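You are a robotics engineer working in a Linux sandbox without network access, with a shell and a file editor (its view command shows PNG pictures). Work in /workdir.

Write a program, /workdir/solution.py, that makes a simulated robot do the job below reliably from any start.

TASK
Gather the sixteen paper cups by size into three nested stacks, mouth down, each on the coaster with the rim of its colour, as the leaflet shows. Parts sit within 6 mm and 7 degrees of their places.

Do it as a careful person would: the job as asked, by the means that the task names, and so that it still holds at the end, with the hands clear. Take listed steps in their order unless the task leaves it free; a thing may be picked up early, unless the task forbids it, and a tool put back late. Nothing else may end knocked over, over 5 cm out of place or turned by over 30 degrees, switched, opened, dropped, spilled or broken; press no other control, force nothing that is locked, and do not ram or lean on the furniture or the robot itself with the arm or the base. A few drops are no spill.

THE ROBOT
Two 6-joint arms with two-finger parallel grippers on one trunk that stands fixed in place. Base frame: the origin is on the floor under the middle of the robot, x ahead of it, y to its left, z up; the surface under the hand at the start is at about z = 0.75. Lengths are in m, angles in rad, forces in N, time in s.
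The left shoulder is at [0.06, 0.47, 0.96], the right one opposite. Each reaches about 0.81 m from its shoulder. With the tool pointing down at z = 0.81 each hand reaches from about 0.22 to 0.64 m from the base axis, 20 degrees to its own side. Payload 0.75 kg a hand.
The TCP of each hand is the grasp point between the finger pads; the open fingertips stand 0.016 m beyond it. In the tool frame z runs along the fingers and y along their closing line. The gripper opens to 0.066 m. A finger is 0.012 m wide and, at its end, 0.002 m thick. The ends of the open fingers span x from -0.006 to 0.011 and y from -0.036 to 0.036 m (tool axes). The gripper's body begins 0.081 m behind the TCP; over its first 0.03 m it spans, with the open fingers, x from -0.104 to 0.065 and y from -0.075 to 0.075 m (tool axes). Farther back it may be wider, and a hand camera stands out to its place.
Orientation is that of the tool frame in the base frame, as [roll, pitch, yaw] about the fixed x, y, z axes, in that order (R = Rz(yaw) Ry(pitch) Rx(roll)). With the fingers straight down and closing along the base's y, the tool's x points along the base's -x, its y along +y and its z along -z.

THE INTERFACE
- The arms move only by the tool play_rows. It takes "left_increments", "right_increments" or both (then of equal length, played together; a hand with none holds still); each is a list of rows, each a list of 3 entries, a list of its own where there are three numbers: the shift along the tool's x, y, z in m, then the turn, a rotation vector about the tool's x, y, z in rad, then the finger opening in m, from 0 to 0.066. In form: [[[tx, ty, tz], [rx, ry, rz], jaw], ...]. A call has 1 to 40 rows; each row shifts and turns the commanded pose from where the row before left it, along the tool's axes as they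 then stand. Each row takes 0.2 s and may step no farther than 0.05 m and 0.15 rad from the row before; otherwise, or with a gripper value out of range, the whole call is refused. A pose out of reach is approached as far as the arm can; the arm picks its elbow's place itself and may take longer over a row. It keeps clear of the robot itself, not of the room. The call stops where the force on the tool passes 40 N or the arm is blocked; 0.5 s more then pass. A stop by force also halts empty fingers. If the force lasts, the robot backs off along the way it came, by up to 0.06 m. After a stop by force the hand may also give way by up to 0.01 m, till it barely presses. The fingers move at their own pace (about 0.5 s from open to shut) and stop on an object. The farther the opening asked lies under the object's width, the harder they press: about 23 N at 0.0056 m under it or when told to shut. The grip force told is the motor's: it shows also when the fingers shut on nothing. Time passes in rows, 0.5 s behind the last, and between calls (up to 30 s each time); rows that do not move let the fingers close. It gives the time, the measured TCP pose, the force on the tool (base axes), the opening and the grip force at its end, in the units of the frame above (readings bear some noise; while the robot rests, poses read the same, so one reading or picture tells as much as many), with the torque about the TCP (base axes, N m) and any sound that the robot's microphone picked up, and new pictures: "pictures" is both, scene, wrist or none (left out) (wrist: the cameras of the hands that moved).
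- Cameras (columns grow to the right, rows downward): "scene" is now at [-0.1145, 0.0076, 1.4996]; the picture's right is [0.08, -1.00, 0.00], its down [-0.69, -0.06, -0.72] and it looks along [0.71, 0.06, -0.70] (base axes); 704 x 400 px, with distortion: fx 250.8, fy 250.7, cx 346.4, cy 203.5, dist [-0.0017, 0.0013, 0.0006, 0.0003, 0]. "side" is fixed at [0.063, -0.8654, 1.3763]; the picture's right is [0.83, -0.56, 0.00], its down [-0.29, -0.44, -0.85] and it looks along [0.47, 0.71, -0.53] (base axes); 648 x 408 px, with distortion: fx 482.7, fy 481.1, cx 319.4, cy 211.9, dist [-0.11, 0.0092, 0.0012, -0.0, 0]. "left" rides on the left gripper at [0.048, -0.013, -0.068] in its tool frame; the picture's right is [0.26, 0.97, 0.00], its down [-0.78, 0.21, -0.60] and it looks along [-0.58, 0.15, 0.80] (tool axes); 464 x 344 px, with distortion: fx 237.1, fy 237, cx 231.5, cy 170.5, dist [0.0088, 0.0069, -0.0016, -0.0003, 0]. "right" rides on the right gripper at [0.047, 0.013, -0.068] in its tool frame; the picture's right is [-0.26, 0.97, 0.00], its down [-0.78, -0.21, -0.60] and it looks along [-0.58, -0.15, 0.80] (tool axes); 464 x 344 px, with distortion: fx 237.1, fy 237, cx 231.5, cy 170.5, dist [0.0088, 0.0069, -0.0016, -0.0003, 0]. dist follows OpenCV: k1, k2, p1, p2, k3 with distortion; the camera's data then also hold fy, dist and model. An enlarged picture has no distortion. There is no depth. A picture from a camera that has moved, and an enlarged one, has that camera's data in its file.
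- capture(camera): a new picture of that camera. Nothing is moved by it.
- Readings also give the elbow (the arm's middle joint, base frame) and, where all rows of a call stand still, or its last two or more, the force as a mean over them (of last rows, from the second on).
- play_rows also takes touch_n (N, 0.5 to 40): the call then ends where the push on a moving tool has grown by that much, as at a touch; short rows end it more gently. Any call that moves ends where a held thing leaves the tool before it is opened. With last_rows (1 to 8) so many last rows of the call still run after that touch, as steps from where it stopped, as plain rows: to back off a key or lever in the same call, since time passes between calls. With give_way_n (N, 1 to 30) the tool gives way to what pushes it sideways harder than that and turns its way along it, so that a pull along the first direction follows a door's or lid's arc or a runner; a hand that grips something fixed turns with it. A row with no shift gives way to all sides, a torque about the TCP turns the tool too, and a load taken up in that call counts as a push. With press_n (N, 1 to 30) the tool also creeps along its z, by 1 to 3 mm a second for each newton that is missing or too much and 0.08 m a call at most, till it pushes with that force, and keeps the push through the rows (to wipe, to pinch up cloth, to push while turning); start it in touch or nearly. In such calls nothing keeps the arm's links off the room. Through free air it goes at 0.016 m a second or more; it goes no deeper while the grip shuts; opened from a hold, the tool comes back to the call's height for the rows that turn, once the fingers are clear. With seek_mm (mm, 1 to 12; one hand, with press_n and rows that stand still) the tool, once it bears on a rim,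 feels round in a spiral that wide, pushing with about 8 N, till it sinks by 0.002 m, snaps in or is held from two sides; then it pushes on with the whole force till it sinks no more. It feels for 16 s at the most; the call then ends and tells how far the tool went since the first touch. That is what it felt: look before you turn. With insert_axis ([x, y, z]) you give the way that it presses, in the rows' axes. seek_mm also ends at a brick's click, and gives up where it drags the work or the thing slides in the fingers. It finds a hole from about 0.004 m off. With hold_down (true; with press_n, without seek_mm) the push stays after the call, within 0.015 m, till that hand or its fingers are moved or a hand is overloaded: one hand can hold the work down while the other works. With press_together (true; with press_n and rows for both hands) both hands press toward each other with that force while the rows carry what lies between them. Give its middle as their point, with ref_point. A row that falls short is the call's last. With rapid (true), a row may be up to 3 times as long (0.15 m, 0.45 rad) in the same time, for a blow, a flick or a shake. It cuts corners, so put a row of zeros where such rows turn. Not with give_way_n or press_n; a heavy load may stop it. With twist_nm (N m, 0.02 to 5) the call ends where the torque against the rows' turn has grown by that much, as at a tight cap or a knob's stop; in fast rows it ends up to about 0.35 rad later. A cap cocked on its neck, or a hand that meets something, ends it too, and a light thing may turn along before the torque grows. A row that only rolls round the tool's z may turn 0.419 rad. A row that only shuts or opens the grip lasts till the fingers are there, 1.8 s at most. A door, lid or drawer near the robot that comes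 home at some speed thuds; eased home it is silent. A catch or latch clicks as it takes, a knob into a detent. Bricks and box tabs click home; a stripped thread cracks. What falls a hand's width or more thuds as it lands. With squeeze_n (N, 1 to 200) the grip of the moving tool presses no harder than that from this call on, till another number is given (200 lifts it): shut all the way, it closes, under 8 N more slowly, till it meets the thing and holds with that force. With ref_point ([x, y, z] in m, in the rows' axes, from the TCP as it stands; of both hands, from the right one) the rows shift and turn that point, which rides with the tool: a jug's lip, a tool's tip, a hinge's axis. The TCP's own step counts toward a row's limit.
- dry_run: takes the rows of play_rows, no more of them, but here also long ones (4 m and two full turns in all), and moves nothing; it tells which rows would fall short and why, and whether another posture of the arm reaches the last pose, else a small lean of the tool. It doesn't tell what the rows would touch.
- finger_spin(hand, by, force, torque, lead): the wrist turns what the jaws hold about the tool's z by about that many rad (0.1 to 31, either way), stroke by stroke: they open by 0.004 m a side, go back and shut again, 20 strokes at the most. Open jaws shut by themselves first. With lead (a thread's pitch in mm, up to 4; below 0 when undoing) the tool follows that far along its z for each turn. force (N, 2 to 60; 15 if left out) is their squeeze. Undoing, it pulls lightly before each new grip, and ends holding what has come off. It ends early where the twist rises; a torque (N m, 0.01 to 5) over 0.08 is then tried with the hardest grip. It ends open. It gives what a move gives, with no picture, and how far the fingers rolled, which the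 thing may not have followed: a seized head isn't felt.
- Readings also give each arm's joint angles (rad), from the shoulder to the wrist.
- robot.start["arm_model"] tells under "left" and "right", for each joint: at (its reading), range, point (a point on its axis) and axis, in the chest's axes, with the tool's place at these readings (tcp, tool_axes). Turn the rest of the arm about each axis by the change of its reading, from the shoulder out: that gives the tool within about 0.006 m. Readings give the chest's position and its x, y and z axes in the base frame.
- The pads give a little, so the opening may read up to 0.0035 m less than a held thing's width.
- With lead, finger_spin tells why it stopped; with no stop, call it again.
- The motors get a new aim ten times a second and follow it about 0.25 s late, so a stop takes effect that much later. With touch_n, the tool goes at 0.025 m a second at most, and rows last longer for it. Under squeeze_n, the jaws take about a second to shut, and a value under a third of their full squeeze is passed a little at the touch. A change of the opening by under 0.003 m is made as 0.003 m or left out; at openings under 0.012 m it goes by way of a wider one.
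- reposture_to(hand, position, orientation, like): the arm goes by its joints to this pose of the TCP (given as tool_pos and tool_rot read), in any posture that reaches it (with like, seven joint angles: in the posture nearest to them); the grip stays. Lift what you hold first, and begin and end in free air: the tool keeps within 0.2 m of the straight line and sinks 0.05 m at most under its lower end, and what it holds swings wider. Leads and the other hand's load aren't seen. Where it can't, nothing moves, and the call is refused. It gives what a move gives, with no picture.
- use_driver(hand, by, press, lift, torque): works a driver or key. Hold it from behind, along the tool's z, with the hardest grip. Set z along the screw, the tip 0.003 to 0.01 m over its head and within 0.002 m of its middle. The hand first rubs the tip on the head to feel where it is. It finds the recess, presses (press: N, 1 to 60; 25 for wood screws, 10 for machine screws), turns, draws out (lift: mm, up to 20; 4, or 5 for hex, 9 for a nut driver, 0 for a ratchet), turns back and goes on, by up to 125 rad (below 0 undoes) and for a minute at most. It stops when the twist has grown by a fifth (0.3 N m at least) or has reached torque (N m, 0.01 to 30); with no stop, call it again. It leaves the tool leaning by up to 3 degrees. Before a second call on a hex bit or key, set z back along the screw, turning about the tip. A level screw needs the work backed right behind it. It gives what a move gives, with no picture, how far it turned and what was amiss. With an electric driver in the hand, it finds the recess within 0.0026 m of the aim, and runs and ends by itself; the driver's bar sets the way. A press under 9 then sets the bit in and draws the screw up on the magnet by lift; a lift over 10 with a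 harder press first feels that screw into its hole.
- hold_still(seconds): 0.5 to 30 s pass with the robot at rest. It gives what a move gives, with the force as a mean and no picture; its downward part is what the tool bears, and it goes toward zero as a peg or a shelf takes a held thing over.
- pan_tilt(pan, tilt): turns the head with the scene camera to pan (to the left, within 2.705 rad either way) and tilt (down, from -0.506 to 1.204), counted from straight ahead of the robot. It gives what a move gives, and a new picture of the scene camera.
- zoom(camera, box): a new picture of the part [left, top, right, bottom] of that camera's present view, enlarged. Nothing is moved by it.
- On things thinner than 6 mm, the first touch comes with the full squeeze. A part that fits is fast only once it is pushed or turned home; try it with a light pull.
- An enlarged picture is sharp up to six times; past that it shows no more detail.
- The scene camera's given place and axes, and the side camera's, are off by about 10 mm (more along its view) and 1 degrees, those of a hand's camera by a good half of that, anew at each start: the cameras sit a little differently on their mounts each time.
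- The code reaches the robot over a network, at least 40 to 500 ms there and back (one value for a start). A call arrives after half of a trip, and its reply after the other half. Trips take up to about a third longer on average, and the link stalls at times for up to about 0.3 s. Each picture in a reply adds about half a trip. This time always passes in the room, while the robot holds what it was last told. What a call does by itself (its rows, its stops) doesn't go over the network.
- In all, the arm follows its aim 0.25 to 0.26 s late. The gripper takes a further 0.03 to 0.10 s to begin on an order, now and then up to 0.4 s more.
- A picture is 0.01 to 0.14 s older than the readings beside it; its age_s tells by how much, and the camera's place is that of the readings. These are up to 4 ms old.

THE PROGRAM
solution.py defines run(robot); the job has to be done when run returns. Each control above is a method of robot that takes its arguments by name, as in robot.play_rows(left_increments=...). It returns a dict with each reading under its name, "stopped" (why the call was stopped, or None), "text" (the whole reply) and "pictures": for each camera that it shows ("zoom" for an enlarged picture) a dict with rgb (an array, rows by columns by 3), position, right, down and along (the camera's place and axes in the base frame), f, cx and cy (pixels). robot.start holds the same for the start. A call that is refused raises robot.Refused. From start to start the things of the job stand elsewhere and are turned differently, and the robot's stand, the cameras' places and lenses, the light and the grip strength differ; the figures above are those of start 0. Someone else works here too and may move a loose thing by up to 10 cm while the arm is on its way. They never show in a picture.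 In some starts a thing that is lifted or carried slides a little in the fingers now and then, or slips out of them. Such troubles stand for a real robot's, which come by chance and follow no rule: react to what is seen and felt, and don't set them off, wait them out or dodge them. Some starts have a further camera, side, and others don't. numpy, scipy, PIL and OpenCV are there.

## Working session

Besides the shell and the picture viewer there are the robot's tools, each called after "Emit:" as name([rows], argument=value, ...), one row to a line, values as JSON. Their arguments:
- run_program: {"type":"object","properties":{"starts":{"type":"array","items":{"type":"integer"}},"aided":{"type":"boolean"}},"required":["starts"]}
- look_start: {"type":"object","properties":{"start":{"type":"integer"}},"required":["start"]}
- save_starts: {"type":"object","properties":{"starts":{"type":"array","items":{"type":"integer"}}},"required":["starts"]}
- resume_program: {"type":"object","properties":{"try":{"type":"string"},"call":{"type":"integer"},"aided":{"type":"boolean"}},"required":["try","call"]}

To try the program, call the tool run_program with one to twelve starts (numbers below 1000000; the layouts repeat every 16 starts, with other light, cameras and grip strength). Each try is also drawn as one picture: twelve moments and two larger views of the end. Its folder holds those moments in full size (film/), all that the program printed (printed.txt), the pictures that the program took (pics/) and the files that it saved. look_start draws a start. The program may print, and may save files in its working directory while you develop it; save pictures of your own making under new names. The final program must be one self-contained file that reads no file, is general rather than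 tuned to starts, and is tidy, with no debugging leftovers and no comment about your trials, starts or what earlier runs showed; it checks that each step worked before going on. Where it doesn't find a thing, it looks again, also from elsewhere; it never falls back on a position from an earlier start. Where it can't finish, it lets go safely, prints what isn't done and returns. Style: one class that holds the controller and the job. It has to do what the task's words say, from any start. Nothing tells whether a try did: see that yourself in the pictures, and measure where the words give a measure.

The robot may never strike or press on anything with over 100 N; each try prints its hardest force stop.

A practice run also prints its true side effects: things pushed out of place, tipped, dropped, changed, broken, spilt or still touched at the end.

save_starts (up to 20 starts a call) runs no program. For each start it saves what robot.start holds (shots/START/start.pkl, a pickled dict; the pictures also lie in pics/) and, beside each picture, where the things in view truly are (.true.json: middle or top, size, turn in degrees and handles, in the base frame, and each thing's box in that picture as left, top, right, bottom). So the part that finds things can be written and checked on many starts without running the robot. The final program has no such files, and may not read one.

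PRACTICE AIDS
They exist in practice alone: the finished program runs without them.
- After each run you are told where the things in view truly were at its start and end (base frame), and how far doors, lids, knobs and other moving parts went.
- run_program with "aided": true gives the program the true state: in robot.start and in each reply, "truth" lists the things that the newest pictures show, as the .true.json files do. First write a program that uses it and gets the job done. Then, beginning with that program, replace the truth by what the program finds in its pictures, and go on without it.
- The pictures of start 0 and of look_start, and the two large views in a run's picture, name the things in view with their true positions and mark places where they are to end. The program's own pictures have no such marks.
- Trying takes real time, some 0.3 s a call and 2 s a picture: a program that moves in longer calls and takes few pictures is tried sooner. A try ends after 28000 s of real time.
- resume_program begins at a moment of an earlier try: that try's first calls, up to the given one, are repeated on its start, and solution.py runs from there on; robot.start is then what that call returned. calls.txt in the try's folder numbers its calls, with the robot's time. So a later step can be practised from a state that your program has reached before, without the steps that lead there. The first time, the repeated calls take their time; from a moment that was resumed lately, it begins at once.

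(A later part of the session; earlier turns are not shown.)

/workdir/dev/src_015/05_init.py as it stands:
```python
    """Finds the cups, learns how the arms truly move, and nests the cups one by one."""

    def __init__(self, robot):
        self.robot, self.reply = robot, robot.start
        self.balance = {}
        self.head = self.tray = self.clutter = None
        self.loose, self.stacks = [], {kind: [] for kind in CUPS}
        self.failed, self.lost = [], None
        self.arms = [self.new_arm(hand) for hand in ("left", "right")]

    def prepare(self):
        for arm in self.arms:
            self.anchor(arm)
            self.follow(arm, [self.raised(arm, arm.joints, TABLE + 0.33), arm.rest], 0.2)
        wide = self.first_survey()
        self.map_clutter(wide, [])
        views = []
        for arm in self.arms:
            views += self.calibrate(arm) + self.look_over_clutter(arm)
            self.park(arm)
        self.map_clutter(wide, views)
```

```bash
cd /workdir && wc -l src/*.py && cat src/00_head.py src/05_init.py src/10_pictures.py
```

```text
   167 src/00_head.py
     8 src/05_init.py
   228 src/10_pictures.py
   316 src/20_find.py
   198 src/30_arm.py
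   128 src/40_room.py
   359 src/50_survey.py
   170 src/60_plan.py
   257 src/70_handle.py
  1831 total
"""Gathers sixteen paper cups by size into three nested stacks on their coasters."""
from itertools import product
from types import SimpleNamespace as Data

import cv2
import numpy as np
from scipy import ndimage
from scipy.spatial.transform import Rotation

UP = np.array([0.0, 0.0, 1.0])
TABLE = 0.75
AREA = np.array([[0.24, 0.78], [-0.62, 0.52]])

# Cups: radius of the closed end, radius of the wall at the mouth, height, radius of the
# rolled lip's middle line and of its roll, and the rise of each cup that is nested on.
CUPS = {
    "white": Data(count=6, end=0.0281, wall=0.0367, height=0.0912, lip=0.038, roll=0.0015, rise=0.008),
    "brown": Data(count=5, end=0.0251, wall=0.0324, height=0.0772, lip=0.0341, roll=0.0015, rise=0.008),
    "teal": Data(count=5, end=0.0226, wall=0.0276, height=0.0588, lip=0.0297, roll=0.0015, rise=0.008),
}
STATES = ("down", "up", "side")
WHITE_EDGE, ANY_EDGE = "rim", "any"

# The tray: half its length and width, its thickness, the height of the coasters' rims and of
# their cork, and for each coaster its place along the tray and the radii of its rim.
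TRAY = Data(length=0.15, width=0.052, top=0.006, rim=0.012, cork=0.008)
COASTERS = {
    "white": Data(along=0.096, inner=0.0422, outer=0.0472),
    "brown": Data(along=-0.004, inner=0.0382, outer=0.0432),
    "teal": Data(along=-0.1, inner=0.0341, outer=0.0387),
}

# The hand as balls (x, y, z, radius) in the tool frame; a finger's y counts from its inner face.
OPEN = 0.066
FINGER = np.array([[0, 0.002, 0.013, 0.003], [0, 0.004, 0.004, 0.005]]
                  + [[side * x, y, z, r] for side in (-1, 1) for x, y, z, r in (
                      (0.005, 0.007, -0.008, 0.006), (0.01, 0.011, -0.022, 0.008), (0.015, 0.015, -0.037, 0.01),
                      (0.017, 0.017, -0.052, 0.012), (0.01, 0.017, -0.068, 0.012))])
PALM = np.array([[x, y, -0.091, 0.019] for x in (-0.02, 0.01) for y in (-0.062, -0.03, 0, 0.03, 0.062)]
                + [[0.052, y, -0.077, 0.017] for y in (-0.011, 0.011)]
                + [[-0.087, 0, -0.118, 0.034], [-0.05, 0, -0.125, 0.022], [-0.01, 0, -0.125, 0.033],
                   [0, 0, -0.16, 0.033], [0, 0, -0.2, 0.04]])

# Grasps: the fingers close across a cup's axis, lean against it by an angle and end some way beyond it.
# Those that end less far beyond it, or lie nearer to the mouth, reach farther at some more risk.
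# They may come from any side of a standing cup, but have to close nearly level on a lying one.
GRASPS = np.array([(lean, beyond, mouthward * (abs(lean) > 1.5), risk) for lean in np.radians(np.arange(-150, 151, 15))
                   for beyond, mouthward, risk in ((0.014, 0, 0), (0.007, 0, 0.3), (0.003, 0.016, 4))
                   if risk == 0 or abs(lean) > 0.7])
STANDING_SPINS = np.radians(np.arange(0, 360, 15))
LYING_SPINS = np.radians([flip + tilt for flip in (0, 180) for tilt in range(-40, 41, 8)])
TIP = 0.016  # how far the fingertips stand beyond the TCP
APPROACH = 0.05  # length of the straight way to a grasp
LIFT = 0.05  # height of the straight way up from it
SQUEEZE = 4  # grip force that a paper cup bears
NUDGE = 0.0015  # how far a cup may be aimed off its stack, towards the coaster's middle
MOVE = 1.5  # risk that is put on each stop on the way to a stack
STEPS = 24  # most steps in one go at a stack
HEAD_POSES = ((-0.08, 0.88), (0.1, 0.8), (-0.25, 0.95))

# What is not known of an arm, as spreads: where it stands (shift, turn), how its camera sits
# (shift, turn), and for each joint its offset, its give under load and its play.
ARM_DOUBT = np.array([0.02, 0.02, 0.01, 0.005, 0.005, 0.02] + [0.005] * 3 + [0.008] * 3
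                     + [0.015] * 3 + [0.035] * 3 + [1e-5, 0.01, 0.01, 0.004, 0.004, 1e-5] + [0.0007] * 6)
ARM_USUAL = np.r_[np.zeros(21), 0.004, 0.004, 0, np.full(6, -0.001)]


class Trouble(Exception):
    """A step did not go as planned."""


def turn(vector):
    """Rotation matrix of a rotation vector."""
    return Rotation.from_rotvec(vector).as_matrix()


def turn_of(matrix):
    """Rotation vector of a rotation matrix."""
    return Rotation.from_matrix(matrix).as_rotvec()


def about(axis, angle):
    """Rotation matrices about a coordinate axis (0, 1 or 2), for one angle or many."""
    angle = np.asarray(angle, float)
    i, j = (axis + 1) % 3, (axis + 2) % 3
    matrix = np.zeros(angle.shape + (3, 3))
    matrix[..., axis, axis] = 1
    matrix[..., i, i] = matrix[..., j, j] = np.cos(angle)
    matrix[..., j, i] = np.sin(angle)
    matrix[..., i, j] = -np.sin(angle)
    return matrix


def frame(rotation, position):
    """4 x 4 poses from rotations and positions."""
    pose = np.zeros(np.broadcast_shapes(np.shape(rotation)[:-2], np.shape(position)[:-1]) + (4, 4))
    pose[..., :3, :3], pose[..., :3, 3], pose[..., 3, 3] = rotation, position, 1
    return pose


def nudge(step):
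    """Pose of a small shift (first three numbers) and turn (last three)."""
    return frame(turn(step[3:6]), step[:3])


def carry(pose, points):
    """Points taken from a pose's own frame to the outer one."""
    return points @ np.swapaxes(pose[..., :3, :3], -1, -2) + (pose[..., None, :3, 3] if pose.ndim > 2 else pose[:3, 3])


def moved(pose, shift):
    """Poses shifted in the outer frame."""
    pose = pose.copy()
    pose[..., :3, 3] += shift
    return pose


def gap(pose, other):
    """The shift and the turn, in the outer frame, from one pose to another."""
    return np.concatenate([other[..., :3, 3] - pose[..., :3, 3],
                           turn_of(other[..., :3, :3] @ np.swapaxes(pose[..., :3, :3], -1, -2))], -1)


def dot(a, b):
    return np.einsum("...i,...i->...", a, b)


def length(a):
    return np.sqrt(dot(a, a))


def unit(a):
    return a / np.maximum(length(a), 1e-12)[..., None]


def ramp(x, low, high):
    """0 at low, 1 at high, straight between."""
    return np.clip((x - low) / (high - low), 0, 1)


def fit(residuals, start, prior, rounds=3):
    """Least squares with a Gaussian prior around zero; gives the values and their covariance."""
    x, prior = np.array(start, float), np.asarray(prior, float)
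    for _ in range(rounds):
        r = residuals(x)
        jacobian = np.stack([residuals(x + step) - r for step in np.eye(len(x)) * 1e-6], 1) / 1e-6
        spread = np.linalg.inv(jacobian.T @ jacobian + np.diag(prior ** -2))
        x -= spread @ (jacobian.T @ r + x / prior ** 2)
    return x, spread


def twist(points, slope, pivot):
    """How errors with the given slopes change with a shift and a turn about the pivot."""
    return np.c_[slope, np.cross(points - pivot, slope)]


def robust_step(jacobian, error, weight, scale, so_far, prior):
    """The step that best cancels the errors, with outliers discounted, and its covariance."""
    step, stiffness = np.zeros(len(so_far)), np.asarray(prior, float) ** -2
    for width in (2 * scale, scale, scale):
        trust = weight / (1 + ((error + jacobian @ step) / width) ** 2)
        spread = np.linalg.inv(jacobian.T @ (jacobian * trust[:, None]) + np.diag(stiffness))
        step = -spread @ (jacobian.T @ (trust * error) + stiffness * so_far)
    return step, spread


class CupStacker:

    def __init__(self, robot):
        self.robot, self.reply = robot, robot.start
        self.balance = {}
        self.head = self.tray = self.clutter = None
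        self.loose, self.stacks = [], {kind: [] for kind in CUPS}
        self.failed, self.lost = [], None
        self.arms = [self.new_arm(hand) for hand in ("left", "right")]
    # ---------------------------------------------------------------- pictures

    def develop(self, name, picture):
        """A picture with its camera and with maps of how much each pixel is of each colour."""
        rgb = cv2.GaussianBlur(picture["rgb"].astype(np.float32), (0, 0), 0.7)
        if name not in self.balance:
            self.balance[name] = self.table_balance(rgb)
        rgb *= self.balance[name]
        red, green, blue = np.moveaxis(np.log(rgb + 8), 2, 0)
        warm, yellow = red - green, green - blue
        bright = rgb.max(2)
        lit = ramp(bright, 35, 55)
        colour = {
            "white": ramp(yellow + 0.3 * warm, 0.23, 0.15) * ramp(warm, -0.3, -0.15) * ramp(bright, 45, 70),
            "brown": ramp(warm, 0.13, 0.2) * ramp(yellow, 0.15, 0.27) * lit,
            "teal": ramp(warm, -0.2, -0.4) * ramp(bright, 20, 35),
            "table": ramp(yellow, 0.15, 0.21) * ramp(yellow, 0.6, 0.5) * ramp(abs(warm - 0.07), 0.12, 0.07) * lit,
        }
        colour["dark"] = ramp(bright, 62, 48) * (1 - colour["teal"]) * ramp(warm + yellow, 0.6, 0.45)
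        for kind in CUPS:
            colour["not " + kind] = np.maximum(colour["table"], 0.7 * (1 - colour[kind]))
        axes = np.array([picture["right"], picture["down"], picture["along"]], float).T
        pose = frame(Rotation.from_matrix(axes).as_matrix(), np.array(picture["position"], float))
        black = colour["dark"] > 0.5 if name == "scene" else bright < 20
        covered = cv2.dilate(cv2.morphologyEx(black.astype(np.float32), cv2.MORPH_OPEN, np.ones((7, 7))), np.ones((7, 7)))
        return Data(name=name, rgb=rgb, colour=colour, covered=covered, pose=pose, told=pose,
                    f=np.array([picture["f"], picture.get("fy", picture["f"])], float),
                    centre=np.array([picture["cx"], picture["cy"]], float),
                    dist=np.array(picture.get("dist", np.zeros(5)), float),
                    size=np.array(rgb.shape[1::-1]))

    @staticmethod
    def table_balance(rgb):
        """Gains that take a camera's colour cast out, from the beige of the table top."""
        logs = np.log(rgb.reshape(-1, 3) + 8)
        warm, yellow = logs[:, 0] - logs[:, 1], logs[:, 1] - logs[:, 2]
        table = (yellow > 0.16) & (yellow < 0.5) & (abs(warm - 0.08) < 0.16) & (logs[:, 1] > 4.3)
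        if table.sum() < 500:
            return np.ones(3, np.float32)
        cast = np.exp([0.08 - np.median(warm[table]), 0, np.median(yellow[table]) - 0.28])
        return cast.astype(np.float32)

    @staticmethod
    def lit_table(view):
        """Mask of what is surely the bare table top: large, bright patches of just its colour."""
        red, green, blue = np.moveaxis(np.log(cv2.blur(view.rgb, (3, 3)) + 8), 2, 0)
        beige = (abs(green - blue - 0.32) < 0.11) & (abs(red - green - 0.07) < 0.08) & (red > 4.2) & (view.covered < 0.5)
        if beige.any():
            beige &= green > np.percentile(green[beige], 70) - 0.2
        patches, _ = ndimage.label(cv2.morphologyEx(beige.astype(np.uint8), cv2.MORPH_OPEN, np.ones((5, 5))))
        return ((np.bincount(patches.ravel())[patches] > 500) & (patches > 0)).astype(np.float32)

    @staticmethod
    def project(view, points, pose=None):
        """Pixels of points; those behind the camera land far outside."""
        pose = view.pose if pose is None else pose
        local = (points - pose[:3, 3]) @ pose[:3, :3]
        flat = np.clip(local[..., :2] / np.maximum(local[..., 2:], 1e-4), -3, 3)
        if view.dist.any():
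            k1, k2, p1, p2 = view.dist[:4]
            x, y, r2 = flat[..., 0], flat[..., 1], np.minimum(dot(flat, flat), 2)
            skew = np.stack([2 * p1 * x * y + p2 * (r2 + 2 * x * x), p1 * (r2 + 2 * y * y) + 2 * p2 * x * y], -1)
            flat = flat * (1 + k1 * r2 + k2 * r2 * r2)[..., None] + skew
        return flat * view.f + view.centre

    @staticmethod
    def sample(image, pixels):
        """Values of an image between its pixels; zero outside."""
        flat = pixels.reshape(-1, 2).astype(np.float32)
        grid = np.concatenate([flat, np.zeros((512 - len(flat) % 512, 2), np.float32)]).reshape(-1, 512, 2)
        values = cv2.remap(image, grid, None, cv2.INTER_LINEAR)
        return values.reshape((-1,) + image.shape[2:])[:len(flat)].reshape(pixels.shape[:-1] + image.shape[2:])

    @staticmethod
    def inside(view, pixels, margin=2):
        return ((pixels >= margin) & (pixels <= view.size - 1 - margin)).all(-1)

    # ---------------------------------------------------------------- the shape of a cup

    @staticmethod
    def facing(size, end, axis, eye):
        """Two radial directions of cups, the first towards the eye, and half the angle of wall in sight."""
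        sight = eye - end
        along = dot(sight, axis)
        radial = sight - along[..., None] * axis + 1e-7
        slope = (size.wall - size.end) / size.height
        half = np.arccos(np.clip((size.end + slope * along) / length(radial), -1, 1))
        first = unit(radial)
        return first, np.cross(axis, first), half, along

    @staticmethod
    def hidden(points, eye, cup, margin):
        """Which points a cup, grown by the margin, hides from the eye."""
        size = CUPS[cup.kind]
        slope = (size.wall - size.end) / size.height
        start, way = points - cup.end, eye - points
        s0, ds = dot(start, cup.axis), dot(way, cup.axis)
        ds = np.where(abs(ds) < 1e-9, 1e-9, ds)
        ends = np.stack([(-margin - s0) / ds, (size.height + margin - s0) / ds])
        low, high = np.maximum(ends.min(0), 0), np.minimum(ends.max(0), 1)
        r0, dr = size.end + margin + slope * s0, slope * ds
        a = dot(way, way) - ds * ds - dr * dr
        b = dot(start, way) - s0 * ds - r0 * dr
        c = dot(start, start) - s0 * s0 - r0 * r0
        t = np.stack([low, high, np.clip(-b / np.where(abs(a) < 1e-12, 1e-12, a), low, high)])
        return (low < high) & ((a * t * t + 2 * b * t + c).min(0) < 0)

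    def outline(self, cup, eye, count=40):
        """Points on the edges of a cup that the eye sees, their outward directions and the colour within."""
        size = CUPS[cup.kind]
        first, second, half, along = self.facing(size, cup.end, cup.axis, eye)
        angle = (np.arange(count) + 0.5) * 2 * np.pi / count - np.pi
        radial = np.outer(np.cos(angle), first) + np.outer(np.sin(angle), second)
        tangent = np.cross(cup.axis, radial)
        parts = []

        def across(points, tangents, outward):
            normal = unit(np.cross(tangents, points - eye))
            return normal * np.sign(dot(normal, outward))[:, None]

        points = cup.end + size.end * radial
        if along < -0.004:
            parts.append((points, across(points, tangent, radial), WHITE_EDGE if cup.axis[2] < -0.7 else ANY_EDGE))
        else:
            seen = abs(angle) < half - 0.15
            parts.append((points[seen], across(points, tangent, -cup.axis)[seen], cup.kind))
        points = cup.end + (size.height - size.roll) * cup.axis + size.lip * radial
        normal = across(points, tangent, radial)
        points = points + size.roll * normal
        seen = ~self.hidden(points, eye, cup, -0.0002)
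        parts.append((points[seen], normal[seen], WHITE_EDGE))
        if 0.25 < half < np.pi - 0.25:
            broadside = length(np.cross(cup.axis, unit(eye - cup.end)))
            share = np.linspace(0.08, 0.88, int(count / 3 * min(1, 1.4 * broadside)) + 1)[:, None]
            for side in (-1, 1):
                radial = np.cos(half) * first + side * np.sin(half) * second
                way = size.height * cup.axis + (size.wall - size.end) * radial
                points = cup.end + size.end * radial + share * way
                if along > size.height:
                    passing = points + (eye - points) * (1 - share) * size.height / (along - share * size.height)
                    points = points[length(passing - cup.end - size.height * cup.axis) > size.lip + 1.5 * size.roll]
                parts.append((points, across(points, way, radial), cup.kind))
        return self.joined(parts)

    @staticmethod
    def joined(parts):
        return Data(points=np.concatenate([part[0] for part in parts]),
                    normals=np.concatenate([part[1] for part in parts]),
                    colours=np.concatenate([np.full(len(part[0]), part[2], "U5") for part in parts]))

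    def in_sight(self, view, points, others):
        """Which points lie in the picture, behind neither another cup nor a dark part of the robot."""
        pixels = self.project(view, points)
        seen = self.inside(view, pixels, 3)
        seen &= self.sample(view.covered, pixels) < 0.5
        if seen.any():
            eye, middle = view.pose[:3, 3], points.mean(0)
            way = unit(middle - eye)
            reach = length(points - middle).max() + 0.065
            for other in others:
                if other.kind != "tray" and length(np.cross(other.end + other.axis * CUPS[other.kind].height / 2 - eye, way)) < reach:
                    seen &= ~self.hidden(points, eye, other, 0.002)
        return seen

    # ---------------------------------------------------------------- edges

    def edge_strength(self, view, edge, reach):
        """For each outline point, how well each place along its normal looks like that edge."""
        pixels = self.project(view, edge.points)
        normals = unit(edge.normals @ view.pose[:3, :2])
        offsets = np.arange(-reach - 2, reach + 2.01, 0.5)
        line = pixels[:, None] + offsets[:, None] * normals[:, None]
        sideways = normals[:, None, ::-1] * [1, -1]
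        rgb = sum(self.sample(view.rgb, line + step * sideways) for step in (-1.5, 0, 1.5)) / 3
        inner, outer = rgb[:, 2:-6], rgb[:, 6:-2]
        level = np.maximum(inner.max(2), outer.max(2))
        level = cv2.dilate(level, np.ones((1, 9))) + 20
        whiteness = np.minimum(rgb[..., 0], rgb[..., 2]) - 0.5 * np.maximum(rgb[..., 0], rgb[..., 1])
        strength = np.maximum(whiteness[:, 2:-6] - whiteness[:, 6:-2], 0) / level
        step = inner - outer
        change = np.sqrt(0.1 * step.mean(2) ** 2 + 0.5 * (step[..., 0] - step[..., 1]) ** 2
                         + (step[..., 1] - step[..., 2]) ** 2) / level
        grey = self.sample(view.colour["white"], line)
        strength = np.maximum(strength, 0.6 * change * (grey[:, :-8] - grey[:, 8:]))
        strength[edge.colours == ANY_EDGE] = change[edge.colours == ANY_EDGE]
        for colour in set(edge.colours) & set(CUPS):
            rows = edge.colours == colour
            strength[rows] = change[rows] * (0.2 + 0.8 * self.sample(view.colour[colour], line[rows, :-8]))
        return pixels, normals, offsets[4:-4], strength

    def match(self, view, edge, reach):
        """Finds the edge nearest to each outline point: its error in pixels, the error's slope, a weight."""
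        pixels, normals, offsets, strength = self.edge_strength(view, edge, reach + 0.5)
        middle = strength[:, 1:-1]
        peaks = (middle >= strength[:, :-2]) & (middle > strength[:, 2:])
        worth = peaks * middle / (middle + 0.08) * np.exp(-0.5 * (offsets[1:-1] / reach) ** 2)
        best, rows = worth.argmax(1) + 1, np.arange(len(pixels))
        before, peak, after = (strength[rows, best + i] for i in (-1, 0, 1))
        shift = offsets[best] + 0.25 * np.clip((after - before) / (2 * peak - before - after + 1e-9), -1, 1)
        return Data(points=edge.points, error=-shift, slope=self.edge_slope(view, edge),
                    weight=(worth.max(1) > 0) * ramp(peak, 0.012, 0.04))

    def edge_slope(self, view, edge):
        """How many pixels each outline point goes along its normal for a metre along x, y and z."""
        change = self.project(view, edge.points + 1e-5 * np.eye(3)[:, None]) - self.project(view, edge.points)
        return dot(change, unit(edge.normals @ view.pose[:3, :2])).T / 1e-5

    def votes(self, view, edge, shifts):
        """Share of an outline that lies on edges, for each set of shifts (pixels) of its points along their normals."""
        _, _, offsets, strength = self.edge_strength(view, edge, min(np.ceil(abs(shifts).max()) + 1, 70))
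        worth = cv2.dilate(strength / (strength + 0.05), np.ones((1, 3)))
        columns = np.clip(np.round(2 * (shifts - offsets[0])).astype(int), 0, len(offsets) - 1)
        return worth[np.arange(len(worth)), columns].mean(-1)

    def visible(self, view, thing, others=(), count=40):
        """The part of a cup's or the tray's outline that a view shows, and which share of the whole that is."""
        eye = view.pose[:3, 3]
        if thing.kind == "tray":
            edge = self.tray_outline(thing, eye, others)
        elif thing.state == "held":
            squash = np.eye(3) + (thing.squash - 1) * np.outer(thing.tool[:3, 1], thing.tool[:3, 1])
            edge = self.outline(thing, thing.end + np.linalg.solve(squash, eye - thing.end), count)
            edge.points = thing.end + (edge.points - thing.end) @ squash
        else:
            edge = self.outline(thing, eye, count)
        seen = self.in_sight(view, edge.points, [other for other in others if other is not thing])
        return Data(points=edge.points[seen], normals=edge.normals[seen], colours=edge.colours[seen],
                    share=seen.sum() / max(len(seen), 1))
```

```bash
cd /workdir && cat src/20_find.py src/30_arm.py
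```

```text
    # ---------------------------------------------------------------- finding cups

    @staticmethod
    def resting(kind, state, place, yaw=0.0, floor=TABLE):
        """Closed end and axis (towards the mouth) of cups whose middle is over the given places."""
        size = CUPS[kind]
        place, yaw = np.asarray(place, float), np.asarray(yaw, float)
        if state == "side":
            lean = np.arctan((size.lip - size.end) / (size.height - size.roll)) + size.roll / size.height
            axis = np.stack([np.cos(yaw) * np.cos(lean), np.sin(yaw) * np.cos(lean), np.sin(lean) + 0 * yaw], -1)
            height = size.end * np.cos(lean)
        else:
            axis = UP * (1 if state == "up" else -1) + 0 * yaw[..., None]
            height = 0 if state == "up" else size.height
        flat = place - axis[..., :2] * size.height / 2
        return np.concatenate([flat, np.full(flat.shape[:-1] + (1,), floor + height)], -1), axis

    def new_cup(self, kind, state, place, yaw=0.0, floor=TABLE):
        end, axis = self.resting(kind, state, place, yaw, floor)
        return Data(kind=kind, state=state, place=np.array(place, float), yaw=float(yaw), floor=floor,
                    end=end, axis=axis, score=0.0, loose=True, doubted=False, measured=False)

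    def probes(self, kind, end, axis, eye):
        """Points on the walls of cups, on the ends in sight and just around them, and how much each tells."""
        size = CUPS[kind]
        first, second, half, along = self.facing(size, end, axis, eye)

        def ring(angle, height, radius):
            return (end[:, None] + height[..., None] * axis[:, None] + radius[..., None]
                    * (np.cos(angle)[..., None] * first[:, None] + np.sin(angle)[..., None] * second[:, None]))

        def radius(share):
            return size.end + share * (size.wall - size.end)

        share, across = (grid.ravel() for grid in np.meshgrid([0.1, 0.35, 0.6, 0.82], [-0.7, -0.3, 0, 0.3, 0.7]))
        wall = ring(across * half[:, None], share * size.height, radius(share))
        mouth = (along > size.height / 2)[:, None]
        disc = ring(np.arange(8) * np.pi / 4, mouth * size.height, 0.75 * radius(mouth))
        share, side = (grid.ravel() for grid in np.meshgrid([0.1, 0.45, 0.8], [-1, 1]))
        arc = np.linspace(-0.8, 0.8, 5)
        near, far = arc * half[:, None], np.pi + arc * (np.pi - half[:, None])
        halo = np.concatenate([
            ring(side * half[:, None], share * size.height, radius(share) + 0.006),
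            ring(np.where(mouth, near, far), np.full(5, -0.004), np.full(5, size.end + 0.005)),
            ring(np.where(mouth, far, near), np.full(5, size.height + 0.003), np.full(5, size.lip + 0.006))], 1)
        disc_weight = ramp(abs(along - size.height / 2) / length(eye - end), 0.1, 0.3) * ramp(abs(axis[:, 2]), -0.1, 1)
        return ((kind, wall, ramp(half, 0.2, 0.7)), ("white", disc, 0.7 * disc_weight), ("not " + kind, halo, 0.85))

    def colour_score(self, view, kind, end, axis, others=None):
        """How well cups match the colours: their own on the wall, white at the ends, neither around them."""
        score = 1.0
        for colour, points, weight in self.probes(kind, end, axis, view.pose[:3, 3]):
            values = self.sample(view.colour[colour], self.project(view, points))
            if others is None:
                mean = values.mean(1)
            else:
                seen = self.in_sight(view, points[0], others)
                mean = (values[:, seen].sum(1) + 0.6) / (seen.sum() + 1)
            score = score * (1 - weight * (1 - mean))
        return score

    def aim(self, view, cups, doubt):
        """Turns a view by up to about doubt (rad), so that the cups' colours come to lie where they are seen."""
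        eye, groups = view.pose[:3, 3], {}
        for cup in cups:
            for colour, points, weight in self.probes(cup.kind, cup.end[None], cup.axis[None], eye):
                points = points[0][self.inside(view, self.project(view, points[0]), -30)]
                for other in cups:
                    if other is not cup:
                        points = points[~self.hidden(points, eye, other, 0.002)]
                groups.setdefault(colour, []).append(np.c_[points, np.full(len(points), np.mean(weight))])
        groups = {colour: np.concatenate(parts) for colour, parts in groups.items()}
        if sum(map(len, groups.values())) < 20:
            return
        maps = {colour: cv2.blur((view.colour[colour] - 0.5) * (1 - view.colour["dark"]), (5, 5)) for colour in groups}
        for span, steps in ((doubt, 11), (doubt / 4, 7)):
            ticks = np.linspace(-span, span, steps)
            tries = np.stack(np.meshgrid(ticks, ticks, ticks[1::2]), -1).reshape(-1, 3)
            turns = turn(tries)
            score = -3 * dot(tries, tries) / doubt ** 2
            for colour, points in groups.items():
                if len(points):
                    local = (points[:, :3] - eye) @ view.pose[:3, :3] @ turns
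                    score += self.sample(maps[colour], self.project(view, local, np.eye(4))) @ points[:, 3]
            view.pose = view.pose @ frame(turns[score.argmax()], np.zeros(3))

    @staticmethod
    def freedom(thing):
        """A pivot and five ways in which a thing may be off: two likely shifts, a third shift and two turns."""
        if thing.state == "held":
            x, y, z = thing.tool[:3, :3].T
            pivot, shifts, turns = thing.tool[:3, 3] + TIP / 2 * z, [x, z, y], [y, unit(np.cross(y, thing.axis))]
        else:
            level = np.array([-np.sin(thing.yaw), np.cos(thing.yaw), 0])
            pivot, shifts = np.r_[thing.place, thing.floor], np.eye(3)
            turns = [UP if thing.state == "side" else np.cross(level, UP), level]
        return pivot, np.c_[np.vstack([np.transpose(shifts), np.zeros((3, 3))]), np.vstack([np.zeros((3, 2)), np.transpose(turns)])]

    def shifted(self, thing, step):
        """A cup or the tray, moved by so much of each of its five freedoms."""
        new = Data(**vars(thing))
        if thing.state != "held":
            new.place, new.floor = thing.place + step[:2], thing.floor + step[2]
            new.yaw = thing.yaw + step[3] * (thing.state == "side")
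        if thing.kind != "tray":
            pivot, ways = self.freedom(thing)
            change = nudge(ways @ step)
            new.end, new.axis = pivot + carry(change, thing.end - pivot), change[:3, :3] @ thing.axis
        return new

    def propped(self, thing):
        """Whether a thing is a loose cup so near the tray that it may rest on it."""
        return thing.loose and self.tray and self.tray_distance(np.r_[thing.place, TABLE]) < 0.03

    def on_table(self, thing, spread):
        """Spreads of the five freedoms of a resting thing."""
        tilt = 0.1 if self.propped(thing) else 1e-5
        return [spread, spread, 0.05 * tilt, 15 * spread if thing.state == "side" else tilt, tilt]

    def slopes(self, thing, points, slope):
        pivot, ways = self.freedom(thing)
        return twist(points, slope, pivot) @ ways

    def snap(self, view, thing, others, span):
        """A cup or the tray, moved by up to span to where most of its outline lies on edges."""
        edge = self.visible(view, thing, others)
        if len(edge.points) < 8:
            return thing
        ticks = np.linspace(-1, 1, 25)
        turns = ticks[::2] if thing.state in ("side", "held") else [0]
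        steps = np.stack(np.meshgrid(ticks, ticks, [0], turns, [0]), -1).reshape(-1, 5)
        penalty, steps = 0.02 * dot(steps, steps), steps * span * [1, 1, 0, 13, 0]
        score = self.votes(view, edge, steps @ self.slopes(thing, edge.points, self.edge_slope(view, edge)).T)
        return self.shifted(thing, steps[(score - penalty).argmax()])

    def settle(self, views, thing, others=(), reaches=(4, 3, 2, 2), prior=None, play=1e-6):
        """A cup or the tray, moved to where its outline lies on the edges; the last view may shift by about play."""
        others = [other for other in others if other is not thing]
        total, prior = np.zeros(8), (prior or self.on_table(thing, 0.02)) + [play] * 3
        for reach in reaches:
            edges = [(view, self.visible(view, thing, others)) for view in views]
            found = [(self.match(view, edge, reach), view is views[-1]) for view, edge in edges if len(edge.points) > 5]
            if not found:
                break
            slopes = np.vstack([np.c_[self.slopes(thing, part.points, part.slope), -part.slope * last] for part, last in found])
            error, weight = np.hstack([(part.error, part.weight) for part, _ in found])
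            step, _ = robust_step(slopes, error, weight, 0.3 * reach, total, prior)
            thing, total = self.shifted(thing, step[:5]), total + step
            views[-1].pose = moved(views[-1].pose, step[5:])
        return thing

    def adjust(self, views, things, camera_prior, loose, reaches):
        """Moves views (all together) and things until the outlines fit; gives the things and the views' spread."""
        pivot = np.r_[np.mean([thing.place for thing in things], 0), TABLE]
        if views[0].name != "scene":
            pivot = views[0].pose[:3, 3]
        prior = np.concatenate([camera_prior] + [self.on_table(thing, loose) for thing in things])
        total, spread = np.zeros(len(prior)), np.diag(prior ** 2)
        for reach in reaches:
            rows, errors, weights = [], [], []
            for view in views:
                for i, thing in enumerate(things):
                    edge = self.visible(view, thing, things)
                    if len(edge.points) > 5:
                        found = self.match(view, edge, reach)
                        row = np.zeros((len(found.error), len(prior)))
                        row[:, :6] = -twist(found.points, found.slope, pivot)
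                        row[:, 6 + 5 * i:11 + 5 * i] = self.slopes(thing, found.points, found.slope)
                        rows.append(row)
                        errors.append(found.error)
                        weights.append(found.weight)
            if not rows:
                break
            step, spread = robust_step(np.concatenate(rows), np.concatenate(errors), np.concatenate(weights),
                                       0.3 * reach, total, prior)
            total += step
            for view in views:
                view.pose = frame(np.eye(3), pivot) @ nudge(step) @ frame(np.eye(3), -pivot) @ view.pose
            things = [self.shifted(thing, step[6 + 5 * i:11 + 5 * i]) for i, thing in enumerate(things)]
        return things, spread[:6, :6]

    def support(self, view, cup, others=()):
        """Share of the outline in sight that lies on an edge, and how much of the outline is in sight."""
        edge = self.visible(view, cup, others)
        if len(edge.points) < 8:
            return 0.0, 0.0
        found = self.match(view, edge, 2.5)
        scale = max(1.0, 0.0007 * view.f[0] / length(edge.points[0] - view.pose[:3, 3]))
        return float(np.mean(found.weight * ramp(abs(found.error), 1.6 * scale, 0.8 * scale))), edge.share

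    def judge(self, view, cup, others=()):
        """Scores a cup from 0 to 1 by its edges and colours."""
        others = [other for other in others if other is not cup]
        edges, cup.share = self.support(view, cup, others)
        colours = self.colour_score(view, cup.kind, cup.end[None], cup.axis[None], others)[0]
        cup.score = edges * np.sqrt(colours)
        return cup.score

    def candidates(self, view, kind, states, known, area):
        """Rough places of cups of one kind, best first."""
        (x0, x1), (y0, y1) = area
        grid = np.stack(np.meshgrid(np.arange(x0, x1, 0.005), np.arange(y0, y1, 0.005)), -1).reshape(-1, 2)
        middles = np.c_[grid, np.full(len(grid), TABLE + CUPS[kind].height * 0.42)]
        near = cv2.blur(view.colour[kind], (15, 15))
        grid = grid[self.sample(near, self.project(view, middles)) > (0.6 if kind == "white" else 0.12)]
        for cup in known:
            grid = grid[length(grid - cup.place) > 0.04]
        rough = []
        for state in states:
            places, yaws = grid, [0.0]
            if state == "side":
                places, yaws = grid[np.round((grid - [x0, y0]) / 0.005).sum(1) % 2 == 0], np.arange(24) * np.pi / 12
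            if not len(places):
                continue
            scores = np.array([self.colour_score(view, kind, *self.resting(kind, state, places, np.full(len(places), yaw)))
                               for yaw in yaws])
            for _ in range(14):
                turn_index, index = np.unravel_index(scores.argmax(), scores.shape)
                if scores[turn_index, index] < 0.36:
                    break
                cup = self.new_cup(kind, state, places[index], yaws[turn_index])
                cup.score = scores[turn_index, index]
                rough.append(cup)
                alike = np.cos(np.array(yaws) - cup.yaw) > 0.6
                scores[np.ix_(alike, length(places - cup.place) < 0.03)] = 0
        return sorted(rough, key=lambda cup: -cup.score)

    @staticmethod
    def clash(cup, other):
        """Whether two cups would take up the same room."""
        def balls(one):
            size, share = CUPS[one.kind], np.array([0.25, 0.5, 0.75])
            return one.end + np.outer(share * size.height, one.axis), size.end + share * (size.wall - size.end)

        (a, ra), (b, rb) = balls(cup), balls(other)
        return (length(a[:, None] - b) < 0.85 * (ra[:, None] + rb)).any()

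    def detect(self, view, known, missing, states, area, least):
        """Further cups in a view, beside the known ones; missing tells how many there may be of each kind."""
        found, missing = [], dict(missing)
        pool = [self.settle([view], self.snap(view, cup, known, 0.018), known, (3, 2, 2)) for kind in CUPS if missing[kind] > 0
                for cup in self.candidates(view, kind, states, known, area)]
        stale = pool
        while pool:
            for cup in stale:
                self.judge(view, cup, known + found)
            best = max(pool, key=lambda cup: cup.score * ramp(cup.share, 0.1, 0.5))
            if best.score * ramp(best.share, 0.1, 0.5) < least:
                break
            pool = [cup for cup in pool if cup is not best]
            if missing[best.kind] <= 0 or any(self.clash(best, cup) for cup in known + found):
                stale = []
                continue
            found.append(best)
            missing[best.kind] -= 1
            pool = [cup for cup in pool if not self.clash(cup, best)]
            stale = [cup for cup in pool if length(cup.place - best.place) < 0.16]
        return found

    # ---------------------------------------------------------------- the tray

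    @staticmethod
    def coaster(tray, kind):
        """Place of a coaster's middle."""
        return tray.place + COASTERS[kind].along * np.array([np.cos(tray.yaw), np.sin(tray.yaw)])

    def tray_outline(self, tray, eye, cups):
        """Edges of the board and of the free coasters' rims that stand out against what lies behind them."""
        pose = frame(about(2, tray.yaw), np.r_[tray.place, tray.floor])
        eye, parts = carry(np.linalg.inv(pose), eye), []

        def add(points, outward, colour):
            normal = unit(np.cross(np.cross(UP, outward), points - eye))
            normal *= np.sign(dot(normal, outward))[:, None]
            parts.append((carry(pose, points), normal @ pose[:3, :3].T, colour))

        half = np.array([TRAY.length, TRAY.width, 0])
        for outward in np.array([[1.0, 0, 0], [-1, 0, 0], [0, 1, 0], [0, -1, 0]]):
            run = np.cross(UP, outward) * half
            points = outward * half + np.outer(np.linspace(-0.9, 0.9, int(length(run) / 0.006)), run)
            points[:, 2] = 0 if dot(eye - outward * half, outward) > 0 else TRAY.top
            add(points, np.tile(outward, (len(points), 1)), "brown")
        angle = np.arange(48) * np.pi / 24
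        radial = np.c_[np.cos(angle), np.sin(angle), 0 * angle]
        for kind, ring in COASTERS.items():
            if any(length(cup.end[:2] - self.coaster(tray, kind)) < 0.03 for cup in cups if cup.kind != "tray"):
                continue
            for radius, side in ((ring.outer, 1), (ring.inner, -1)):
                points = [ring.along, 0, TRAY.rim] + radius * radial
                seen = dot(unit(eye - points), side * radial) < 0.1
                if seen.any() and (side > 0 or kind != "brown"):
                    add(points[seen], side * radial[seen], WHITE_EDGE if kind == "white" else kind)
        return self.joined(parts)

    def search_tray(self, view, area, yaws):
        """Rough place of the tray, from its colours as seen from above."""
        (x0, x1), (y0, y1) = area
        pitch, half = 0.003, 60
        x, y = np.meshgrid(np.arange(x0 - half * pitch, x1 + half * pitch, pitch),
                           np.arange(y0 - half * pitch, y1 + half * pitch, pitch), indexing="ij")
        pixels = self.project(view, np.stack([x, y, np.full_like(x, TABLE + TRAY.top)], -1))
        maps = np.stack([self.sample(view.colour[name], pixels) for name in ("brown", "table", "white", "teal")], -1)
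        u, v = (np.mgrid[-half:half + 1, -half:half + 1] * pitch)
        best = (-np.inf, None, None)
        for yaw in yaws:
            a, b = u * np.cos(yaw) + v * np.sin(yaw), v * np.cos(yaw) - u * np.sin(yaw)
            beyond = np.maximum(abs(a) - TRAY.length, abs(b) - TRAY.width)
            board, border = 1.0 * (beyond < 0), 1.0 * ((beyond > 0) & (beyond < 0.018))
            rings = [3.0 * (abs(np.hypot(a - COASTERS[kind].along, b) - COASTERS[kind].outer + 0.002) < 0.005)
                     for kind in ("white", "teal")]
            pattern = np.stack([board - 2 * border, 0.5 * border - board] + rings, -1).astype(np.float32)
            _, score, _, (column, row) = cv2.minMaxLoc(cv2.matchTemplate(maps, pattern, cv2.TM_CCORR))
            if score > best[0]:
                best = (score, np.array([x0 + row * pitch, y0 + column * pitch]), yaw)
        return Data(kind="tray", state="side", place=best[1], yaw=best[2], floor=TABLE, loose=False, doubted=False)

    # ---------------------------------------------------------------- the arms' geometry

    def new_arm(self, hand):
        """An arm's measures from the robot's model. Its joints are counted as those of the right arm."""
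        start = self.robot.start
        model = start["arm_model"][hand]
        points, at = np.array(model["point"]), np.array(model["at"])
        sign = np.sign(model["axis"][0][2])
        flip, used = np.array([sign, 1, 1, sign, 1, sign]), [0, 1, 3, 4, 5, 6]
        limits = np.sort(np.array(model["range"])[used] * flip[:, None], 1)
        upper = points[3] - points[1]
        outward = about(2, sign * at[0])[:, 0]
        arm = Data(name=hand, sign=sign, flip=flip, used=used, low=limits[:, 0], high=limits[:, 1],
                   shoulder=points[1] + start["chest position"], upper=length(upper),
                   bend=np.arctan2(dot(upper, outward), upper[2]) - at[1], fore=length(points[5] - points[3]),
                   hand=length(model["tcp"] - points[5]), errors=ARM_USUAL.copy(), doubt=np.diag(ARM_DOUBT ** 2),
                   shots=[], way=np.zeros(6), jaw=OPEN, held=None, escape=None, command=None)
        arm.joints = np.array(start[hand + "_joint angles"])[used] * flip
        arm.mount = np.linalg.inv(self.forward(arm, arm.joints)) @ self.develop(hand, start["pictures"][hand]).told
        arm.rest = self.inverse(arm, self.pointing(arm.shoulder + [0.14, -0.05 * sign, 0.16], -0.2 * sign, 0.3))[0]
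        return arm

    @staticmethod
    def pointing(position, heading, tilt, roll=0.0):
        """Tool pose with the fingers tilted from straight down towards a heading."""
        return frame(about(2, heading) @ about(1, np.pi - tilt) @ about(2, roll), position)

    @staticmethod
    def links(arm, q):
        """Elbow, wrist and tool pose at the joint angles q."""
        base = about(2, q[..., 0])
        elbow = arm.shoulder + arm.upper * (base @ about(1, q[..., 1] + arm.bend))[..., 2]
        fore = base @ about(1, q[..., 1] + q[..., 2])
        wrist = elbow + arm.fore * fore[..., 2]
        tool = fore @ about(2, q[..., 3]) @ about(1, q[..., 4]) @ about(2, q[..., 5])
        return elbow, wrist, frame(tool, wrist + arm.hand * tool[..., 2])

    def forward(self, arm, q):
        return self.links(arm, q)[2]

    @staticmethod
    def inverse(arm, pose):
        """Joint angles for tool poses, and whether the wrist gets there."""
        wrist = pose[..., :3, 3] - arm.hand * pose[..., :3, 2] - arm.shoulder
        far = np.minimum(length(wrist), arm.upper + arm.fore - 1e-4)
        heading = np.arctan2(wrist[..., 1], wrist[..., 0])
        slope = np.arctan2(length(wrist[..., :2]), wrist[..., 2])
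        first = np.arccos(np.clip((arm.upper ** 2 + far ** 2 - arm.fore ** 2) / (2 * arm.upper * far), -1, 1))
        second = np.arccos(np.clip((arm.fore ** 2 + far ** 2 - arm.upper ** 2) / (2 * arm.fore * far), -1, 1))
        rest = np.swapaxes(about(2, heading) @ about(1, slope + second), -1, -2) @ pose[..., :3, :3]
        q = np.stack([heading, slope - first - arm.bend, first + second + arm.bend,
                      np.arctan2(rest[..., 1, 2], rest[..., 0, 2]), np.arccos(np.clip(rest[..., 2, 2], -1, 1)),
                      np.arctan2(rest[..., 2, 1], -rest[..., 2, 0])], -1)
        return q, length(wrist) <= far

    @staticmethod
    def loads(arm, q):
        """Gravity's pull on each joint, in parts of the most it can be."""
        fore = about(1, q[..., 1] + q[..., 2])
        rolled = fore @ about(2, q[..., 3])
        pull = np.cross((rolled @ about(1, q[..., 4]))[..., 2], -UP)
        elbow = 0.8 * fore[..., 0, 2] + 0.2 * pull[..., 1]
        none = 0 * elbow
        return np.stack([none, 0.5 * np.sin(q[..., 1] + arm.bend) + 0.5 * elbow, elbow,
                         dot(pull, fore[..., 2]), dot(pull, rolled[..., 1]), none], -1)

    def slack(self, arm, q, way, errors):
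        """How far each joint truly is from its reading."""
        return errors[12:18] + errors[18:24] * self.loads(arm, q) + errors[24:30] * way

    @staticmethod
    def stand(arm, errors):
        """Where the arm's own frame lies in the frame of the table."""
        return frame(np.eye(3), arm.shoulder) @ nudge(errors[:6]) @ frame(np.eye(3), -arm.shoulder)

    def true_pose(self, arm, q=None):
        """Where the tool truly is at joint readings (left out: the present ones)."""
        q, way = (arm.joints, arm.way) if q is None else (q, 0)
        return self.stand(arm, arm.errors) @ self.forward(arm, q + self.slack(arm, q, way, arm.errors))

    def joints_for(self, arm, pose):
        """Joint readings that truly put the tool at poses, and how far (rad) each is from any limit."""
        q, reached = self.inverse(arm, np.linalg.inv(self.stand(arm, arm.errors)) @ pose)
        q = q - self.slack(arm, q, 0, arm.errors)
        low = np.maximum(arm.low, [-9, -9, arm.bend + 0.14, -9, 0.15, -9])
        return q, np.where(reached, np.minimum(q - low, arm.high - 0.03 - q).min(-1), -1)

    @staticmethod
    def camera_on_hand(arm, errors):
        return nudge(errors[6:12]) @ arm.mount

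    def learn(self, arm):
        """Fits the arm's errors to all the places that its camera was seen to be in."""
        q, way, seen, sharp = (np.array([getattr(shot, key) for shot in arm.shots])
                               for key in ("joints", "way", "pose", "sharp"))

        def residuals(change):
            errors = ARM_USUAL + change
            tools = self.stand(arm, errors) @ self.forward(arm, q + self.slack(arm, q, way, errors))
            off = np.einsum("nij,nj->ni", sharp, gap(seen, tools @ self.camera_on_hand(arm, errors)))
            return (off / (1 + dot(off, off) / 25)[:, None] ** 0.25).ravel()

        change, arm.doubt = fit(residuals, arm.errors - ARM_USUAL, ARM_DOUBT)
        arm.errors = ARM_USUAL + change

    # ---------------------------------------------------------------- moving the arms

    def take(self, reply):
        """Keeps a reply's readings."""
        self.reply = reply
        for arm in self.arms:
            joints = np.array(reply[arm.name + "_joint angles"])[arm.used] * arm.flip
            arm.way = np.clip(arm.way + (joints - arm.joints) * (abs(joints - arm.joints) > 0.0015) / 0.002, -1, 1)
            arm.joints = joints
        return reply

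    def lead(self, arm, q, way):
        """By how much each joint's aim must differ from its reading to move it the given way against friction."""
        load = self.loads(arm, q)
        middle = np.array([0, -0.006, 0, 0, -0.001, 0]) + np.array([0, -0.0225, -0.0045, -0.009, 0, 0]) * load
        width = np.array([0.0028, 0, 0.003, 0.003, 0.004, 0.003]) + np.array([0, 0.0225, 0.006, 0, 0, 0]) * abs(load)
        return middle + way * width

    def anchor(self, arm):
        """Makes the commanded pose a known one again, in free air."""
        aim = arm.joints + self.lead(arm, arm.joints, 0)
        pose = self.forward(arm, aim)
        self.take(self.robot.reposture_to(hand=arm.name, position=pose[:3, 3].tolist(),
                                          orientation=Rotation.from_matrix(pose[:3, :3]).as_euler("xyz").tolist()))
        arm.command = aim

    def send(self, arm, aims, **options):
        """Plays one row for each of the joint aims, or more where a step is too long for one."""
        q = [arm.command]
        for aim in aims:
            step = gap(self.forward(arm, q[-1]), self.forward(arm, aim))
            parts = int(max(length(step[:3]) / 0.045, length(step[3:]) / 0.135, abs(aim - q[-1]).max() / 0.2)) + 1
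            q += list(np.linspace(q[-1], aim, parts + 1)[1:])
        poses = self.forward(arm, np.array(q))
        steps = np.linalg.inv(poses[:-1]) @ poses[1:]
        rows = [[step[:3, 3].tolist(), turn_of(step[:3, :3]).tolist(), float(arm.jaw)] for step in steps]
        for first in range(0, len(rows), 40):
            reply = self.take(self.robot.play_rows(**{arm.name + "_increments": rows[first:first + 40]}, **options))
            arm.command = q[min(first + 40, len(rows))]
            if reply["stopped"]:
                arm.command = None
                raise Trouble(f"the {arm.name} arm was stopped: {reply['stopped']}")

    def follow(self, arm, path, speed, **options):
        """Goes through joint readings at a speed in m/s, setting out and arriving gently."""
        path = np.vstack([arm.joints, path])
        steps = gap(self.forward(arm, path[:-1]), self.forward(arm, path[1:]))
        spans = np.maximum.reduce([length(steps[:, :3]), 0.3 * length(steps[:, 3:]), 0.2 * abs(np.diff(path, axis=0)).max(1)])
        along = np.r_[0, np.cumsum(spans + 1e-9)]
        count = int(along[-1] / (0.2 * speed)) + 3
        pace = np.minimum(1, np.minimum(np.arange(count) + 1, count - np.arange(count)) / 3)
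        marks = np.r_[0, np.cumsum(pace)] / pace.sum() * along[-1]
        q = np.stack([np.interp(marks, along, column) for column in path.T], 1)
        ahead = q[np.minimum(np.arange(count) + 3, count)] - q[np.clip(np.arange(count), 0, max(count - 3, 0))]
        way = np.clip(ahead / 0.003, -1, 1)
        aims = q[1:] + self.lead(arm, q[1:], way)
        self.send(arm, np.vstack([q[0] + self.lead(arm, q[0], way[0]), aims]), **options)

    def line(self, arm, start, goal):
        """Joint readings along the straight way between two tool poses."""
        step = gap(start, goal)
        shares = np.linspace(0, 1, int(length(step[:3]) / 0.01 + length(step[3:]) / 0.1) + 2)[1:, None]
        q, room = self.joints_for(arm, frame(turn(shares * step[3:]) @ start[:3, :3], start[:3, 3] + shares * step[:3]))
        if room.min() < -0.06 or abs(np.diff(np.vstack([self.joints_for(arm, start)[0], q]), axis=0)).max() > 0.6:
            raise Trouble(f"the {arm.name} arm cannot go straight there")
        return q

    def slide(self, arm, goal, speed=0.05, **options):
        self.follow(arm, self.line(arm, self.true_pose(arm), goal), speed, **options)

    def trim(self, arm, goal, within=(0.001, 0.001, 0.0015), tries=4):
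        """Works off what friction left of the way to a pose; gives the shift that is still missing."""
        for _ in range(tries):
            missing = gap(self.true_pose(arm), goal)
            if (abs(missing[:3]) < within).all() and length(missing[3:]) < 0.015:
                break
            error = self.joints_for(arm, goal)[0] - arm.errors[24:30] * arm.way - arm.joints
            way = np.sign(error) * (abs(error) > [0.0008, 0.0012, 0.0015, 0.003, 0.003, 0.006])
            offset, edge = arm.command - arm.joints, self.lead(arm, arm.joints, 0.8 * way)
            edge = np.where(way * (offset - edge) > 0, offset, edge)
            aim = np.where(way != 0, arm.joints + edge + error, arm.command)
            self.send(arm, [(arm.command + aim) / 2, aim, aim])
        return gap(self.true_pose(arm), goal)[:3]

    def grip(self, arm, jaw, **options):
        """Sets the fingers with the arm at rest."""
        arm.jaw = jaw
        self.send(arm, [arm.command], **options)

    def width(self, arm):
        """How far a hand's fingers are apart."""
        return self.reply[arm.name + "_gripper_width"]
```

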